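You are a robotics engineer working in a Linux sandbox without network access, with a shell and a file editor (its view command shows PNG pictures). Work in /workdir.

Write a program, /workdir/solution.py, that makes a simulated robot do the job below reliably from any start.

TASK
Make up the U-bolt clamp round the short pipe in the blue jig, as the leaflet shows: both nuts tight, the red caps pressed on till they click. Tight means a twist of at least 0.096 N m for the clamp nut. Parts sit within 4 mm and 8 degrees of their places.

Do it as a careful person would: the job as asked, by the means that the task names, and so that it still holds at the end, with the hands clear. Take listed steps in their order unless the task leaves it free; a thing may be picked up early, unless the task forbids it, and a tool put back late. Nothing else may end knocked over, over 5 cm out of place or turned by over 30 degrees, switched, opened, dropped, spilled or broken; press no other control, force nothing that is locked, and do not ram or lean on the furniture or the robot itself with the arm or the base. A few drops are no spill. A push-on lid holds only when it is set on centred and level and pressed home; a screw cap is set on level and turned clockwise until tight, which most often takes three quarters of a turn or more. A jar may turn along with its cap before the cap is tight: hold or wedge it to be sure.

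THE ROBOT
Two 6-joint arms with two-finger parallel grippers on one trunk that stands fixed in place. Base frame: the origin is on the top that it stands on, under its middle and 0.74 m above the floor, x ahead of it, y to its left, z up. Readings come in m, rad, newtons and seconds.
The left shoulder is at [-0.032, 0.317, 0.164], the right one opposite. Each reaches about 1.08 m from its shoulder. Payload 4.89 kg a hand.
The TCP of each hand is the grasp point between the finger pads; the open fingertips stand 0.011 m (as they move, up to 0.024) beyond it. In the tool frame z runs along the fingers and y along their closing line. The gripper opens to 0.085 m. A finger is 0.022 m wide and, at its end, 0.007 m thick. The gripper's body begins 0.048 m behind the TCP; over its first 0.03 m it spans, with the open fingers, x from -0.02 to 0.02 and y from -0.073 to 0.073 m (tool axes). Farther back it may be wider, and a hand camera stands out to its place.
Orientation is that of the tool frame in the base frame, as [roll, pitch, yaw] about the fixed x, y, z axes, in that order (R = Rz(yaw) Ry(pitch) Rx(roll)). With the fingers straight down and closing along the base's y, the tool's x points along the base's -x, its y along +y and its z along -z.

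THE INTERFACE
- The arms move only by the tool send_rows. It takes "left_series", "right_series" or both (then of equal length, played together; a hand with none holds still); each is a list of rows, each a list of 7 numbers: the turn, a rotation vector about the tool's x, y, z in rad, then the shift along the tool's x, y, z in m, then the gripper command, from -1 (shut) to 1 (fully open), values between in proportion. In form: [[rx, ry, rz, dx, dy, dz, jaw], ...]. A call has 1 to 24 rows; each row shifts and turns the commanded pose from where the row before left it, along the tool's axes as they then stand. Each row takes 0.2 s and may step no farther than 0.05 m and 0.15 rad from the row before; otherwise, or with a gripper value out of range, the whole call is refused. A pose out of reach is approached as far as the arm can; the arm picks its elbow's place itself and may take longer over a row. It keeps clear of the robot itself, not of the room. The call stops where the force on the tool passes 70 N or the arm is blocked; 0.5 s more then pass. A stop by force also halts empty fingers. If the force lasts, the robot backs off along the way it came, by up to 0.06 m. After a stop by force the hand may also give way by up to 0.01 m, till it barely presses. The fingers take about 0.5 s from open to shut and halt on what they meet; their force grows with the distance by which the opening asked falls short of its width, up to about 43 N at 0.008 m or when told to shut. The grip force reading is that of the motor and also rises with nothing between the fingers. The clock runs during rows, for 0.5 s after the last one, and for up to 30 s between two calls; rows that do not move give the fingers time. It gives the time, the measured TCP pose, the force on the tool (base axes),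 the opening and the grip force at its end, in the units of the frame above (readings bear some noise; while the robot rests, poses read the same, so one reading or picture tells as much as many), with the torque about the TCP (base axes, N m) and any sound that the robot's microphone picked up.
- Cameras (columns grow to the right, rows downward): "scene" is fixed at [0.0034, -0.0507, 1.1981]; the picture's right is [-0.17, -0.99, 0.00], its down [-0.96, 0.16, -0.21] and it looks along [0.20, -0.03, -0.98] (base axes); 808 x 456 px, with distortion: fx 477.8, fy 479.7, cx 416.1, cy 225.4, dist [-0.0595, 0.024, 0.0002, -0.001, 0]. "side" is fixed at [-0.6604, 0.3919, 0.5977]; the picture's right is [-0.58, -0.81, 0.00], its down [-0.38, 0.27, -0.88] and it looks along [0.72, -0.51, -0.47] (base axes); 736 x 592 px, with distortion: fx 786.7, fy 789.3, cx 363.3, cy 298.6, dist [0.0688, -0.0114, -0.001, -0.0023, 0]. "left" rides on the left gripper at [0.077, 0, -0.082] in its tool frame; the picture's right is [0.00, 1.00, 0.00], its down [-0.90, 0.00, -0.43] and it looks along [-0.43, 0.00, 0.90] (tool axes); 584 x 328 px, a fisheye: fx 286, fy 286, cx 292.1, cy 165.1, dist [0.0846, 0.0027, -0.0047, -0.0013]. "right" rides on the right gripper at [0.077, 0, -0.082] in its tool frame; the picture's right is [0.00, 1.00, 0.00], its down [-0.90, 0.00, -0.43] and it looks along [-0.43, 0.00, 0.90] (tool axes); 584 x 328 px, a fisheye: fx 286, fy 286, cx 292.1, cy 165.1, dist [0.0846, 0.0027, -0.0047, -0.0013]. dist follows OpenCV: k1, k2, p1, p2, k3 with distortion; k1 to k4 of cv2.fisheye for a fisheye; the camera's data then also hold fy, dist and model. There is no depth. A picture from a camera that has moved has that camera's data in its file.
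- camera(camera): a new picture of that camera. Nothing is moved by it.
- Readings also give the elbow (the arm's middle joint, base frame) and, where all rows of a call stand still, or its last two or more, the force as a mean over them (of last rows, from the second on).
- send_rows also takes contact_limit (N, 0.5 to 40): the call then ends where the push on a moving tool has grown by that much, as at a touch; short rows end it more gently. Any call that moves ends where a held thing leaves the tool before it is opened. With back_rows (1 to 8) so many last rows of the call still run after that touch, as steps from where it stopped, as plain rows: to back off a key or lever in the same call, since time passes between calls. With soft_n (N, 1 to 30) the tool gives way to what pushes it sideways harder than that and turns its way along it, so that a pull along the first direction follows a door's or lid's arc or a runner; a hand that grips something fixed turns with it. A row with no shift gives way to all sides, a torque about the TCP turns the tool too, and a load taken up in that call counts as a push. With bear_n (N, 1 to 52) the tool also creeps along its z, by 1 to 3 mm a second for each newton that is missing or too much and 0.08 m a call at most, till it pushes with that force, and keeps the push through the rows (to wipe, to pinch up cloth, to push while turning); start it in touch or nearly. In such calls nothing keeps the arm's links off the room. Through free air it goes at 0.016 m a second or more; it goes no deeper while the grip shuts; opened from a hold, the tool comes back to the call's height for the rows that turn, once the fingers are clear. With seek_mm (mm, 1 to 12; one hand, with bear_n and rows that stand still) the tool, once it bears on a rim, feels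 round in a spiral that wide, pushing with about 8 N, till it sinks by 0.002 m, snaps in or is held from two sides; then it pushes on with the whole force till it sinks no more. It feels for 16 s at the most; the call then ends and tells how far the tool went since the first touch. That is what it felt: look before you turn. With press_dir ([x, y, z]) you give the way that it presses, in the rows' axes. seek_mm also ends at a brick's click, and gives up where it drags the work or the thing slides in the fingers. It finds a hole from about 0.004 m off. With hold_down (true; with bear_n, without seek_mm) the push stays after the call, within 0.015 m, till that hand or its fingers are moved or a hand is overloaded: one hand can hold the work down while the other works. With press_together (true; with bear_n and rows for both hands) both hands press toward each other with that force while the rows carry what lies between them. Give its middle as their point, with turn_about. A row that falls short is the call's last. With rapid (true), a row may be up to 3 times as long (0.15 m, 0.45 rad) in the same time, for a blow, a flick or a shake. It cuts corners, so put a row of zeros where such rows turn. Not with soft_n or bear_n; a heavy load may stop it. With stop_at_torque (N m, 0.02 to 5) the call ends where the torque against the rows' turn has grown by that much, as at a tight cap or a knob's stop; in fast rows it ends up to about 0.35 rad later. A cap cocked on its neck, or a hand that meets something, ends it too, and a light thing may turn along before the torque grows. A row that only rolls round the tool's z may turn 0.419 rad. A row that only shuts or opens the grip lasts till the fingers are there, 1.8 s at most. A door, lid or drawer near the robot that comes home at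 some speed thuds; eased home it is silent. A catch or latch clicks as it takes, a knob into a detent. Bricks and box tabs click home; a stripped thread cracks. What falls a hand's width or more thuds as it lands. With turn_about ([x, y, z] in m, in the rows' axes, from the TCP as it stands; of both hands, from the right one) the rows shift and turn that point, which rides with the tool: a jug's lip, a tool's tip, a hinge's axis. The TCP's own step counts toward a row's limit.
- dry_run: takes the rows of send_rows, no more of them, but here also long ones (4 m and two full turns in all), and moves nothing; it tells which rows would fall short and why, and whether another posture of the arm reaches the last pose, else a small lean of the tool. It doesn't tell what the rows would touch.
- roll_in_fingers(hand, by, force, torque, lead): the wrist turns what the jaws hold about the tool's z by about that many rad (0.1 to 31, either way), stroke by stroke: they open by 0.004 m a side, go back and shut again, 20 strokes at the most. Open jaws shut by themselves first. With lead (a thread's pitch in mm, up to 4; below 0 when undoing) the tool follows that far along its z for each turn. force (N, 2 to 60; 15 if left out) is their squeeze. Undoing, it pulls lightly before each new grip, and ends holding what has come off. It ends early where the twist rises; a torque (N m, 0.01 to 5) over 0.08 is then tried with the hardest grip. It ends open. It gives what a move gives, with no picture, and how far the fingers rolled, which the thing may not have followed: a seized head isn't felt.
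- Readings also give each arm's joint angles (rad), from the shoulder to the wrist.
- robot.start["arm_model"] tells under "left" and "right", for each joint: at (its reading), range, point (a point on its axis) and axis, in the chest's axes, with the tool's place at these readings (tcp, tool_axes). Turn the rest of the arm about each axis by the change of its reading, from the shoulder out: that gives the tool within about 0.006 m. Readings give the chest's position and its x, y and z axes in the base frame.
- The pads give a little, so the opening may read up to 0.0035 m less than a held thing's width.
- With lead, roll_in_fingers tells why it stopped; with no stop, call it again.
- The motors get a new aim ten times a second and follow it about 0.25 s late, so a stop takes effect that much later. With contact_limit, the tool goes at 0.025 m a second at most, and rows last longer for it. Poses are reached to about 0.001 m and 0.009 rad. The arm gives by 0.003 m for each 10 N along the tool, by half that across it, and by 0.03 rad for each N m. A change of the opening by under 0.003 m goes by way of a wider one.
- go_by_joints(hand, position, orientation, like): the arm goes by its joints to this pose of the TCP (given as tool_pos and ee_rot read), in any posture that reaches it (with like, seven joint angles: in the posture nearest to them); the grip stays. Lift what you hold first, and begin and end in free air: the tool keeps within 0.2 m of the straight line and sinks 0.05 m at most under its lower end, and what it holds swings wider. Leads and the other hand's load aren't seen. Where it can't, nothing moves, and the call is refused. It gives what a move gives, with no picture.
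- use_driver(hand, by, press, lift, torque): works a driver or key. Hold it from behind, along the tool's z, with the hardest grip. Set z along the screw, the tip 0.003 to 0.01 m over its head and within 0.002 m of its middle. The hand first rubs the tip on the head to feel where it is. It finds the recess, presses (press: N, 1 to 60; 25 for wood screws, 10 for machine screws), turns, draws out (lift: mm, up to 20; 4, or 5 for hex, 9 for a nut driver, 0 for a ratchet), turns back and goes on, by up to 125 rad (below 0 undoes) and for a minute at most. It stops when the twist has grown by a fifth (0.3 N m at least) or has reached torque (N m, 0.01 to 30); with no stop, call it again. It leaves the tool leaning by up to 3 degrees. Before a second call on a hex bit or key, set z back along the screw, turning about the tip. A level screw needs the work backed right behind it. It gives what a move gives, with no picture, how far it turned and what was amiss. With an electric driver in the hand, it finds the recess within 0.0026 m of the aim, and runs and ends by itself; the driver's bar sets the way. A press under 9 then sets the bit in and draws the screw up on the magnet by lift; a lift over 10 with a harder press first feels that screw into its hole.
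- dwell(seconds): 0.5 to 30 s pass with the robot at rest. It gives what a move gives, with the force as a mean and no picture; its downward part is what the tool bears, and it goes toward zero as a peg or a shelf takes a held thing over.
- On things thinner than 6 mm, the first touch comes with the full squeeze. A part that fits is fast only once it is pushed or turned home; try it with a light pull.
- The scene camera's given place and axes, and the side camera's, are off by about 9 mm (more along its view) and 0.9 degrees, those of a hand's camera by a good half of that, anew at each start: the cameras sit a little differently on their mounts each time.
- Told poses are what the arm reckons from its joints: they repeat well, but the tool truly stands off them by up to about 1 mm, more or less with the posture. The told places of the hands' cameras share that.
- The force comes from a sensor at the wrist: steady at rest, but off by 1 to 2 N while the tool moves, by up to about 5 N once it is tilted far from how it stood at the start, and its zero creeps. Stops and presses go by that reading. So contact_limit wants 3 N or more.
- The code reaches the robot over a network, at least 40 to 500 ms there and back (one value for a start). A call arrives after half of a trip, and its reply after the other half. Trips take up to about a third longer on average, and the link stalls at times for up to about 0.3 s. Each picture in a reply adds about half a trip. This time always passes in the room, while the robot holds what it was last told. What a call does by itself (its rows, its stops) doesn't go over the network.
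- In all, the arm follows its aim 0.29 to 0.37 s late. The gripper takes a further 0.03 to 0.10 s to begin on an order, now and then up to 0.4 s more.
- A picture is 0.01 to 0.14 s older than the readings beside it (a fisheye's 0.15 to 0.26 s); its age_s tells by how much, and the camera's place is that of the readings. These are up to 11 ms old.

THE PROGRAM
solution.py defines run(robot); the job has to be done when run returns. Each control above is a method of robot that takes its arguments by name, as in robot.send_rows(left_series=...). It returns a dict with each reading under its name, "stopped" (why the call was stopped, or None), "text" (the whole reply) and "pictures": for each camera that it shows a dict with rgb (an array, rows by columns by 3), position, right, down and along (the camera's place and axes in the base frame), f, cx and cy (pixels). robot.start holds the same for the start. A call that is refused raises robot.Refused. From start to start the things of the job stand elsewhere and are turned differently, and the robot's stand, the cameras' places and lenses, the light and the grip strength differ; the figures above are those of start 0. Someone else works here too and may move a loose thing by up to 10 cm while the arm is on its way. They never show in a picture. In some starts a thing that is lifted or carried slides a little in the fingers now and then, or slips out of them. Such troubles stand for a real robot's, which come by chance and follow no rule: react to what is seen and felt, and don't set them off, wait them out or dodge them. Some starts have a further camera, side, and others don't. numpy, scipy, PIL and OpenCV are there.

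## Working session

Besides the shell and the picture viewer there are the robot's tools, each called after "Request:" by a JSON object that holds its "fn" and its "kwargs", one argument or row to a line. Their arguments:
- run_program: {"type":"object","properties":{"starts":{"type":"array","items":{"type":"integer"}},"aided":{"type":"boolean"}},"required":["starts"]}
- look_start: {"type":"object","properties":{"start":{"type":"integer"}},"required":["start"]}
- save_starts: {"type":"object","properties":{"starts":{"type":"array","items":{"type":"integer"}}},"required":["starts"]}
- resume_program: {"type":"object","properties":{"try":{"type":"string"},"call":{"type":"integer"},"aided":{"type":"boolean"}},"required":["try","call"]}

Start 0 reads:
t: 0.0
left_tool_pos: [0.3854, -0.0489, 0.3194]
left_ee_rot: [-3.14, 0.002, 3.142]
left_contact_force: [0.0, 0.0, 0.0]
left_torque: [0.0, 0.0, 0.0]
left_opening: 0.0853
left_grasp_force: 0.1
left_joint angles: [0.728, 0.148, 0.0, 1.48, 1.632, 1.571, 0.726]
left_elbow: [0.1018, 0.3729, 0.584]
right_tool_pos: [0.5092, -0.5292, 0.2602]
right_ee_rot: [-3.141, 0.002, -3.141]
right_contact_force: [0.0, 0.0, 0.0]
right_torque: [0.0, 0.0, 0.0]
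right_opening: 0.0853
right_grasp_force: 0.1
right_joint angles: [-0.534, -0.096, 0.0, 1.885, 1.789, 1.571, -0.532]
right_elbow: [0.029, -0.3932, 0.5869]
chest position: [-0.0, -0.0001, 0.1641]
chest axes: [[1.0, 0.0004, 0.0], [-0.0004, 1.0, 0.0], [0.0, 0.0, 1.0]]
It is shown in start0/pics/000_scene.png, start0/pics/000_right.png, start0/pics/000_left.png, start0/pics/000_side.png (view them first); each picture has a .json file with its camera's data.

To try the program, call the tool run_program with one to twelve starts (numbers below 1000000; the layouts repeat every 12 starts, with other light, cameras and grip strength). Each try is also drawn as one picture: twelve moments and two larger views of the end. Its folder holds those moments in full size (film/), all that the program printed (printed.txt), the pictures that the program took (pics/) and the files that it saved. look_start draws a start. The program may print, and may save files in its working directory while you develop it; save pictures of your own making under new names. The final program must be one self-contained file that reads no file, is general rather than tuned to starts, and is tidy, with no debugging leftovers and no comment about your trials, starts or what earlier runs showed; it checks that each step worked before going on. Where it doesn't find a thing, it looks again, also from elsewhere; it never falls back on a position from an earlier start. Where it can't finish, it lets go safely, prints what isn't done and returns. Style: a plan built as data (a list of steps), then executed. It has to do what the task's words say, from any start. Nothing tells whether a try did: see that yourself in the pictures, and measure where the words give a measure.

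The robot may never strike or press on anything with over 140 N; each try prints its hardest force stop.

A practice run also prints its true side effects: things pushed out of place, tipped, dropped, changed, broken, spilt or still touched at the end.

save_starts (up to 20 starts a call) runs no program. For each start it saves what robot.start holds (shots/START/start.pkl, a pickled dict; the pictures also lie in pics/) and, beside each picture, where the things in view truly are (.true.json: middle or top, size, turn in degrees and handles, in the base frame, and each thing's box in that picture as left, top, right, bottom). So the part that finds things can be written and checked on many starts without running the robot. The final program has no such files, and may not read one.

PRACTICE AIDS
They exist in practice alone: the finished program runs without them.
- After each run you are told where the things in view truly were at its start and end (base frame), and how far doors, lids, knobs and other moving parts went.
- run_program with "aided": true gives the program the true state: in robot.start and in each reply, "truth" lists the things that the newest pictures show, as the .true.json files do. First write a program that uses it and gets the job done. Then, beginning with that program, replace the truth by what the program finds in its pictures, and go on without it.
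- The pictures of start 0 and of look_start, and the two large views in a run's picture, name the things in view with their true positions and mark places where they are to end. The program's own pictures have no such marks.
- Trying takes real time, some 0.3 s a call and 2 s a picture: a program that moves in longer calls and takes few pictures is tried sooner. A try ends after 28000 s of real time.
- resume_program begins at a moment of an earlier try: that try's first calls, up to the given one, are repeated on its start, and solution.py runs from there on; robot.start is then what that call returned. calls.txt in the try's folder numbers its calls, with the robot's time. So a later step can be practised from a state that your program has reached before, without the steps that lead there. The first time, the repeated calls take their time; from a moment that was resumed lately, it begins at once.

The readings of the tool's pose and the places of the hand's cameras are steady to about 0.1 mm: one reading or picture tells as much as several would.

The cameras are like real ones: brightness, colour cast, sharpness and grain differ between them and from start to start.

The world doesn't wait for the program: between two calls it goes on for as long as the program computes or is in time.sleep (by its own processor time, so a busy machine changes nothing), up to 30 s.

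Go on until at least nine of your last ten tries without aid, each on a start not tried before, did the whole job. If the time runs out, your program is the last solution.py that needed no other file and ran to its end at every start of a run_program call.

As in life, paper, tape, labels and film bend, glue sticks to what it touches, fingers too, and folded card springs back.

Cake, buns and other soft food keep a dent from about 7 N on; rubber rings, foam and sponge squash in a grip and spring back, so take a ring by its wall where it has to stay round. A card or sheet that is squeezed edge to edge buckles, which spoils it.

```bash
cd /workdir; ls -laR . | head -50; cat start0/pics/*.json
```

```text
.:
total 16
drwxr-xr-x  4 agent agent 4096 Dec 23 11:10 .
drwxr-xr-x 22 root  root  4096 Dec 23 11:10 ..
drwxr-xr-x  2 agent agent 4096 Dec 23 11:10 pics
drwxr-xr-x  3 agent agent 4096 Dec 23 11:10 start0

./pics:
total 8
drwxr-xr-x 2 agent agent 4096 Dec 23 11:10 .
drwxr-xr-x 4 agent agent 4096 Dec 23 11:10 ..

./start0:
total 12
drwxr-xr-x 3 agent agent 4096 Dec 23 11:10 .
drwxr-xr-x 4 agent agent 4096 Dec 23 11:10 ..
drwxr-xr-x 2 agent agent 4096 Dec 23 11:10 pics

./start0/pics:
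total 1616
drwxr-xr-x 2 agent agent   4096 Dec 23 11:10 .
drwxr-xr-x 3 agent agent   4096 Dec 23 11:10 ..
-rw-r--r-- 1 agent agent    275 Jan  1  1970 000_left.json
-rw-r--r-- 1 agent agent 284001 Jan  1  1970 000_left.png
-rw-r--r-- 1 agent agent    275 Jan  1  1970 000_right.json
-rw-r--r-- 1 agent agent 236353 Jan  1  1970 000_right.png
-rw-r--r-- 1 agent agent    276 Jan  1  1970 000_scene.json
-rw-r--r-- 1 agent agent 519260 Jan  1  1970 000_scene.png
-rw-r--r-- 1 agent agent    277 Jan  1  1970 000_side.json
-rw-r--r-- 1 agent agent 582388 Jan  1  1970 000_side.png
{"position": [0.3078, -0.0491, 0.4003], "right": [0.0008, 1.0, -0.0013], "down": [0.9021, -0.0001, 0.4315], "along": [0.4315, -0.0015, -0.9021], "f": 286.0, "cx": 292.1, "cy": 165.1, "fy": 286.0, "dist": [0.0846, 0.0027, -0.0047, -0.0013], "model": "fisheye", "age_s": 0.185}{"position": [0.4329, -0.5293, 0.3412], "right": [0.0015, 1.0, -0.0001], "down": [0.9022, -0.0012, 0.4313], "along": [0.4313, -0.0007, -0.9022], "f": 286.0, "cx": 292.1, "cy": 165.1, "fy": 286.0, "dist": [0.0846, 0.0027, -0.0047, -0.0013], "model": "fisheye", "age_s": 0.196}{"position": [0.0034, -0.0507, 1.1981], "right": [-0.1667, -0.986, 0.0], "down": [-0.9647, 0.1631, -0.2068], "along": [0.2039, -0.0345, -0.9784], "f": 477.8, "cx": 416.1, "cy": 225.4, "fy": 479.7, "dist": [-0.0595, 0.024, 0.0002, -0.001, 0], "model": "radial", "age_s": 0.046}{"position": [-0.6604, 0.3919, 0.5977], "right": [-0.5823, -0.813, 0.0], "down": [-0.3798, 0.272, -0.8842], "along": [0.7188, -0.5148, -0.4672], "f": 786.7, "cx": 363.3, "cy": 298.6, "fy": 789.3, "dist": [0.0688, -0.0114, -0.001, -0.0023, 0], "model": "radial", "age_s": 0.028}
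```

View /workdir/start0/pics/000_scene.png

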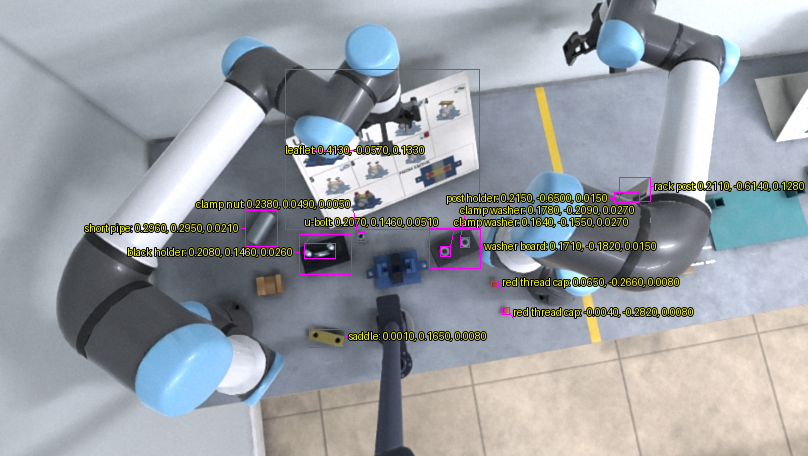

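View /workdir/start0/pics/000_right.png

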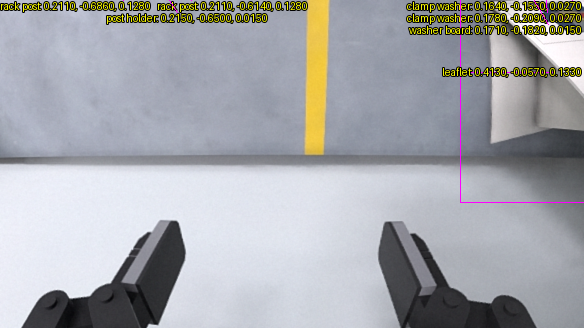

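View /workdir/start0/pics/000_left.png

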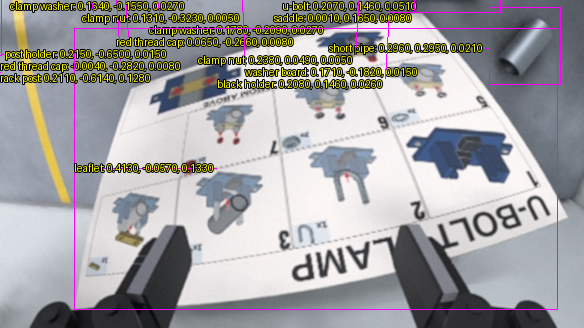

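View /workdir/start0/pics/000_side.png

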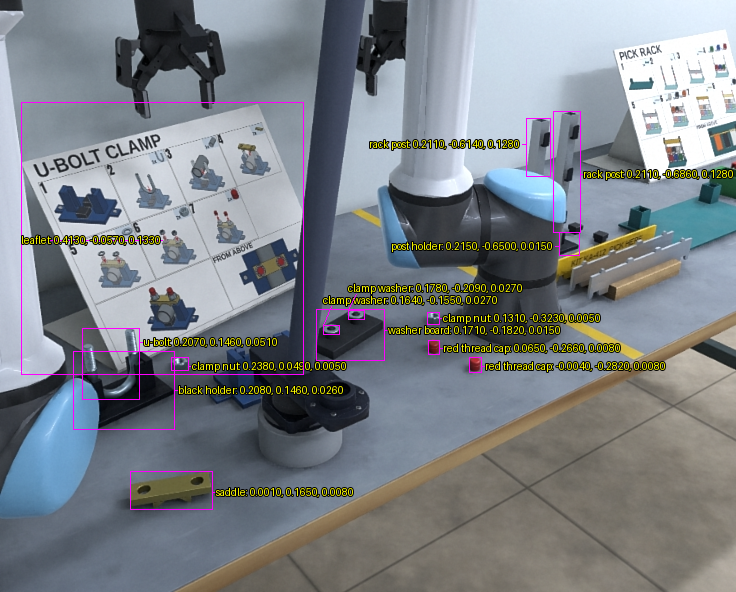

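Request:
{"fn": "save_starts", "kwargs": {
  "starts": [0,1,2,3,4,5,6,7,8,9,10,11,12,13,14,15,16,17,18,19]
}}

```text
shots/0: start.pkl, pics/000_scene.true.json, pics/000_right.true.json, pics/000_left.true.json, pics/000_side.true.json
shots/1: start.pkl, pics/000_scene.true.json, pics/000_right.true.json, pics/000_left.true.json, pics/000_side.true.json
shots/2: start.pkl, pics/000_scene.true.json, pics/000_right.true.json, pics/000_left.true.json, pics/000_side.true.json
shots/3: start.pkl, pics/000_scene.true.json, pics/000_right.true.json, pics/000_left.true.json, pics/000_side.true.json
shots/4: start.pkl, pics/000_scene.true.json, pics/000_right.true.json, pics/000_left.true.json, pics/000_side.true.json
shots/5: start.pkl, pics/000_scene.true.json, pics/000_right.true.json, pics/000_left.true.json, pics/000_side.true.json
shots/6: start.pkl, pics/000_scene.true.json, pics/000_right.true.json, pics/000_left.true.json, pics/000_side.true.json
shots/7: start.pkl, pics/000_scene.true.json, pics/000_right.true.json, pics/000_left.true.json, pics/000_side.true.json
shots/8: start.pkl, pics/000_scene.true.json, pics/000_right.true.json, pics/000_left.true.json, pics/000_side.true.json
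shots/9: start.pkl, pics/000_scene.true.json, pics/000_right.true.json, pics/000_left.true.json, pics/000_side.true.json
shots/10: start.pkl, pics/000_scene.true.json, pics/000_right.true.json, pics/000_left.true.json, pics/000_side.true.json
shots/11: start.pkl, pics/000_scene.true.json, pics/000_right.true.json, pics/000_left.true.json, pics/000_side.true.json
shots/12: start.pkl, pics/000_scene.true.json, pics/000_right.true.json, pics/000_left.true.json, pics/000_side.true.json
shots/13: start.pkl, pics/000_scene.true.json, pics/000_right.true.json, pics/000_left.true.json, pics/000_side.true.json
shots/14: start.pkl, pics/000_scene.true.json, pics/000_right.true.json, pics/000_left.true.json, pics/000_side.true.json
shots/15: start.pkl, pics/000_scene.true.json, pics/000_right.true.json, pics/000_left.true.json, pics/000_side.true.json
shots/16: start.pkl, pics/000_scene.true.json, pics/000_right.true.json, pics/000_left.true.json, pics/000_side.true.json
shots/17: start.pkl, pics/000_scene.true.json, pics/000_right.true.json, pics/000_left.true.json, pics/000_side.true.json
shots/18: start.pkl, pics/000_scene.true.json, pics/000_right.true.json, pics/000_left.true.json, pics/000_side.true.json
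shots/19: start.pkl, pics/000_scene.true.json, pics/000_right.true.json, pics/000_left.true.json, pics/000_side.true.json
```

```bash
cd /workdir; ls -R shots | head -40; nproc; free -g; python3 -c "import cv2,scipy,numpy,sys;print(cv2.__version__,scipy.__version__,numpy.__version__,sys.version)"; pip list 2>/dev/null
```

```text
shots:
0
1
10
11
12
13
14
15
16
17
18
19
2
3
4
5
6
7
8
9

shots/0:
pics
start.pkl

shots/0/pics:
000_left.json
000_left.png
000_left.true.json
000_right.json
000_right.png
000_right.true.json
000_scene.json
000_scene.png
000_scene.true.json
000_side.json
000_side.png
000_side.true.json

2
               total        used        free      shared  buff/cache   available
Mem:               3           0           3           0           0           3
Swap:              0           0           0
4.12.0 1.16.1 2.3.5 3.13.15 (main, Aug  5 2026, 12:25:43) [GCC 15.3.0]
```

```bash
cd /workdir; cat shots/0/pics/000_side.true.json; echo; python3 -c "
import pickle,numpy as np
d=pickle.load(open('shots/0/start.pkl','rb'))
for k,v in d.items():
    if k=='pictures':
        for c,p in v.items(): print(c,{a:(b if a!='rgb' else b.shape) for a,b in p.items()})
    else: print(k,':',v)
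"; ls shots/*/pics | grep side.png | wc -l
```

```text
{"time_s": 0.0, "things": [{"name": "u-bolt", "centre": [0.207, 0.146, 0.051], "size": [0.07, 0.012, 0.089], "yaw": -82.0, "tilt": 1, "foot_top_z": [0.007, 0.096], "box": [82, 328, 139, 399]}, {"name": "short pipe", "centre": [0.296, 0.295, 0.021], "size": [0.042, 0.084, 0.042], "yaw": 52.0, "tilt": 7, "foot_top_z": [-0.003, 0.045]}, {"name": "saddle", "centre": [0.001, 0.165, 0.008], "size": [0.084, 0.026, 0.016], "yaw": 68.0, "tilt": 0, "foot_top_z": [0.0, 0.017], "box": [130, 471, 212, 509]}, {"name": "clamp washer", "centre": [0.164, -0.155, 0.027], "size": [0.024, 0.024, 0.002], "yaw": -75.0, "tilt": 0, "foot_top_z": [0.026, 0.029], "box": [323, 325, 339, 334]}, {"name": "clamp washer", "centre": [0.178, -0.209, 0.027], "size": [0.024, 0.024, 0.002], "yaw": -75.0, "tilt": 0, "foot_top_z": [0.026, 0.029], "box": [348, 310, 364, 319]}, {"name": "clamp nut", "centre": [0.131, -0.323, 0.005], "size": [0.019, 0.022, 0.01], "yaw": 49.0, "tilt": 0, "foot_top_z": [0.0, 0.01], "box": [427, 312, 439, 324]}, {"name": "red thread cap", "centre": [0.065, -0.266, 0.008], "size": [0.016, 0.016, 0.015], "yaw": 102.0, "tilt": 0, "foot_top_z": [0.0, 0.015], "box": [428, 340, 439, 354]}, {"name": "clamp nut", "centre": [0.238, 0.049, 0.005], "size": [0.019, 0.022, 0.01], "yaw": -153.0, "tilt": 0, "foot_top_z": [0.0, 0.01], "box": [171, 357, 188, 370]}, {"name": "red thread cap", "centre": [-0.004, -0.282, 0.008], "size": [0.016, 0.016, 0.015], "yaw": 28.0, "tilt": 0, "foot_top_z": [0.0, 0.015], "box": [469, 357, 481, 372]}, {"name": "leaflet", "centre": [0.413, -0.057, 0.133], "size": [0.42, 0.193, 0.265], "yaw": -76.0, "tilt": 0, "foot_top_z": [0.0, 0.265], "box": [21, 102, 303, 374]}, {"name": "rack post", "centre": [0.211, -0.614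, 0.128], "size": [0.02, 0.028, 0.24], "yaw": -90.0, "tilt": 0, "foot_top_z": [0.008, 0.248], "box": [526, 118, 550, 176]}, {"name": "rack post", "centre": [0.211, -0.686, 0.128], "size": [0.02, 0.028, 0.24], "yaw": -90.0, "tilt": 0, "foot_top_z": [0.008, 0.248], "box": [553, 111, 580, 232]}, {"name": "washer board", "centre": [0.171, -0.182, 0.015], "size": [0.116, 0.06, 0.03], "yaw": -75.0, "tilt": 0, "foot_top_z": [0.0, 0.031], "box": [316, 309, 384, 360]}, {"name": "black holder", "centre": [0.208, 0.146, 0.026], "size": [0.12, 0.07, 0.051], "yaw": -82.0, "tilt": 0, "foot_top_z": [0.0, 0.051], "box": [73, 351, 174, 429]}, {"name": "post holder", "centre": [0.215, -0.65, 0.015], "size": [0.14, 0.064, 0.03], "yaw": -90.0, "tilt": 0, "foot_top_z": [0.0, 0.03], "box": [559, 232, 579, 255]}]}
stopped : None
text : t: 0.0
left_tool_pos: [0.3854, -0.0489, 0.3194]
left_ee_rot: [-3.14, 0.002, 3.142]
left_contact_force: [0.0, 0.0, 0.0]
left_torque: [0.0, 0.0, 0.0]
left_opening: 0.0853
left_grasp_force: 0.1
left_joint angles: [0.728, 0.148, 0.0, 1.48, 1.632, 1.571, 0.726]
left_elbow: [0.1018, 0.3729, 0.584]
right_tool_pos: [0.5092, -0.5292, 0.2602]
right_ee_rot: [-3.141, 0.002, -3.141]
right_contact_force: [0.0, 0.0, 0.0]
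right_torque: [0.0, 0.0, 0.0]
right_opening: 0.0853
right_grasp_force: 0.1
right_joint angles: [-0.534, -0.096, 0.0, 1.885, 1.789, 1.571, -0.532]
right_elbow: [0.029, -0.3932, 0.5869]
chest position: [-0.0, -0.0001, 0.1641]
chest axes: [[1.0, 0.0004, 0.0], [-0.0004, 1.0, 0.0], [0.0, 0.0, 1.0]]
t : 0.0
left_tool_pos : [0.3854, -0.0489, 0.3194]
left_ee_rot : [-3.14, 0.002, 3.142]
left_contact_force : [0.0, 0.0, 0.0]
left_torque : [0.0, 0.0, 0.0]
left_opening : 0.0853
left_grasp_force : 0.1
left_joint angles : [0.728, 0.148, 0.0, 1.48, 1.632, 1.571, 0.726]
left_elbow : [0.1018, 0.3729, 0.584]
right_tool_pos : [0.5092, -0.5292, 0.2602]
right_ee_rot : [-3.141, 0.002, -3.141]
right_contact_force : [0.0, 0.0, 0.0]
right_torque : [0.0, 0.0, 0.0]
right_opening : 0.0853
right_grasp_force : 0.1
right_joint angles : [-0.534, -0.096, 0.0, 1.885, 1.789, 1.571, -0.532]
right_elbow : [0.029, -0.3932, 0.5869]
chest position : [-0.0, -0.0001, 0.1641]
chest axes : [[1.0, 0.0004, 0.0], [-0.0004, 1.0, 0.0], [0.0, 0.0, 1.0]]
scene {'position': array([ 0.0034, -0.0507,  1.1981]), 'right': array([-0.1667, -0.986 ,  0.    ]), 'down': array([-0.9647,  0.1631, -0.2068]), 'along': array([ 0.2039, -0.0345, -0.9784]), 'f': 477.8, 'cx': 416.1, 'cy': 225.4, 'fy': 479.7, 'dist': array([-0.0595,  0.024 ,  0.0002, -0.001 ,  0.    ]), 'model': 'radial', 'age_s': 0.046, 'rgb': (456, 808, 3)}
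right {'position': array([ 0.4329, -0.5293,  0.3412]), 'right': array([ 1.5e-03,  1.0e+00, -1.0e-04]), 'down': array([ 0.9022, -0.0012,  0.4313]), 'along': array([ 4.313e-01, -7.000e-04, -9.022e-01]), 'f': 286.0, 'cx': 292.1, 'cy': 165.1, 'fy': 286.0, 'dist': array([ 0.0846,  0.0027, -0.0047, -0.0013]), 'model': 'fisheye', 'age_s': 0.196, 'rgb': (328, 584, 3)}
left {'position': array([ 0.3078, -0.0491,  0.4003]), 'right': array([ 8.0e-04,  1.0e+00, -1.3e-03]), 'down': array([ 9.021e-01, -1.000e-04,  4.315e-01]), 'along': array([ 0.4315, -0.0015, -0.9021]), 'f': 286.0, 'cx': 292.1, 'cy': 165.1, 'fy': 286.0, 'dist': array([ 0.0846,  0.0027, -0.0047, -0.0013]), 'model': 'fisheye', 'age_s': 0.185, 'rgb': (328, 584, 3)}
side {'position': array([-0.6604,  0.3919,  0.5977]), 'right': array([-0.5823, -0.813 ,  0.    ]), 'down': array([-0.3798,  0.272 , -0.8842]), 'along': array([ 0.7188, -0.5148, -0.4672]), 'f': 786.7, 'cx': 363.3, 'cy': 298.6, 'fy': 789.3, 'dist': array([ 0.0688, -0.0114, -0.001 , -0.0023,  0.    ]), 'model': 'radial', 'age_s': 0.028, 'rgb': (592, 736, 3)}
arm_model : {'left': {'at': [0.72728, 0.14888, 0.0, 1.48091, 1.63136, 1.57097, 0.72641], 'range': [[-2.96706, 2.96706], [-1.65806, 1.95477], [0.0, 0.0], [0.03491, 2.86234], [-1.15192, 4.76475], [-2.96706, 2.96706], [-3.05433, 3.05433]], 'point': [[0.06, 0.42, 0.0], [-0.0317, 0.3169, 0.0], [-0.0317, 0.3169, 0.0], [0.1024, 0.3729, 0.4203], [0.3948, 0.1127, 0.3972], [0.3103, 0.0178, 0.3972], [0.3852, -0.0487, 0.2974]], 'axis': [[0.0, 0.0, -1.0], [0.6648, 0.747, 0.0], [0.0, 0.0, 0.0], [0.6648, 0.747, 0.0], [-0.6648, -0.747, 0.0], [0.747, -0.6648, 0.0016], [-0.0013, 0.001, 1.0]], 'slides': [False, False, False, False, False, False, False], 'tcp': [0.3853, -0.0489, 0.1553], 'tool_axes': [[-1.0, 0.0009, -0.0013], [0.0009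, 1.0, -0.001], [0.0013, -0.001, -1.0]]}, 'right': {'at': [-0.53355, -0.09582, 0.0, 1.88461, 1.78966, 1.57045, -0.53215], 'range': [[-2.96706, 2.96706], [-1.65806, 1.95477], [0.0, 0.0], [0.03491, 2.86234], [-1.15192, 4.76475], [-2.96706, 2.96706], [-3.05433, 3.05433]], 'point': [[0.06, -0.42, 0.0], [0.1302, -0.3012, 0.0], [0.1302, -0.3012, 0.0], [0.0285, -0.3933, 0.4231], [0.3581, -0.5879, 0.3383], [0.4226, -0.4786, 0.3383], [0.5088, -0.5294, 0.2384]], 'axis': [[0.0, 0.0, 1.0], [0.5085, 0.861, 0.0], [0.0, 0.0, 0.0], [0.5085, 0.861, 0.0], [-0.5085, -0.861, 0.0], [-0.861, 0.5085, -0.0009], [0.0009, -0.0002, -1.0]], 'slides': [False, False, False, False, False, False, False], 'tcp': [0.509, -0.5294, 0.0964], 'tool_axes': [[-1.0, 0.0012, -0.0009], [0.0012, 1.0, -0.0002], [0.0009, -0.0002, -1.0]]}}
20
```

```bash
cd /workdir; python3 -c "
import cv2,numpy as np
ims=[cv2.imread(f'shots/{i}/pics/000_scene.png') for i in range(12)]
for k in range(2):
  rows=[np.hstack(ims[6*k+2*r:6*k+2*r+2]) for r in range(3)]
  cv2.imwrite(f'pics/m{k}.png',np.vstack(rows))
im=cv2.imread('shots/0/pics/000_side.png')
cv2.imwrite('pics/leaf.png',cv2.resize(im[90:380,10:320],None,fx=4,fy=4,interpolation=cv2.INTER_CUBIC))
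"
```

```text
(no output)
```

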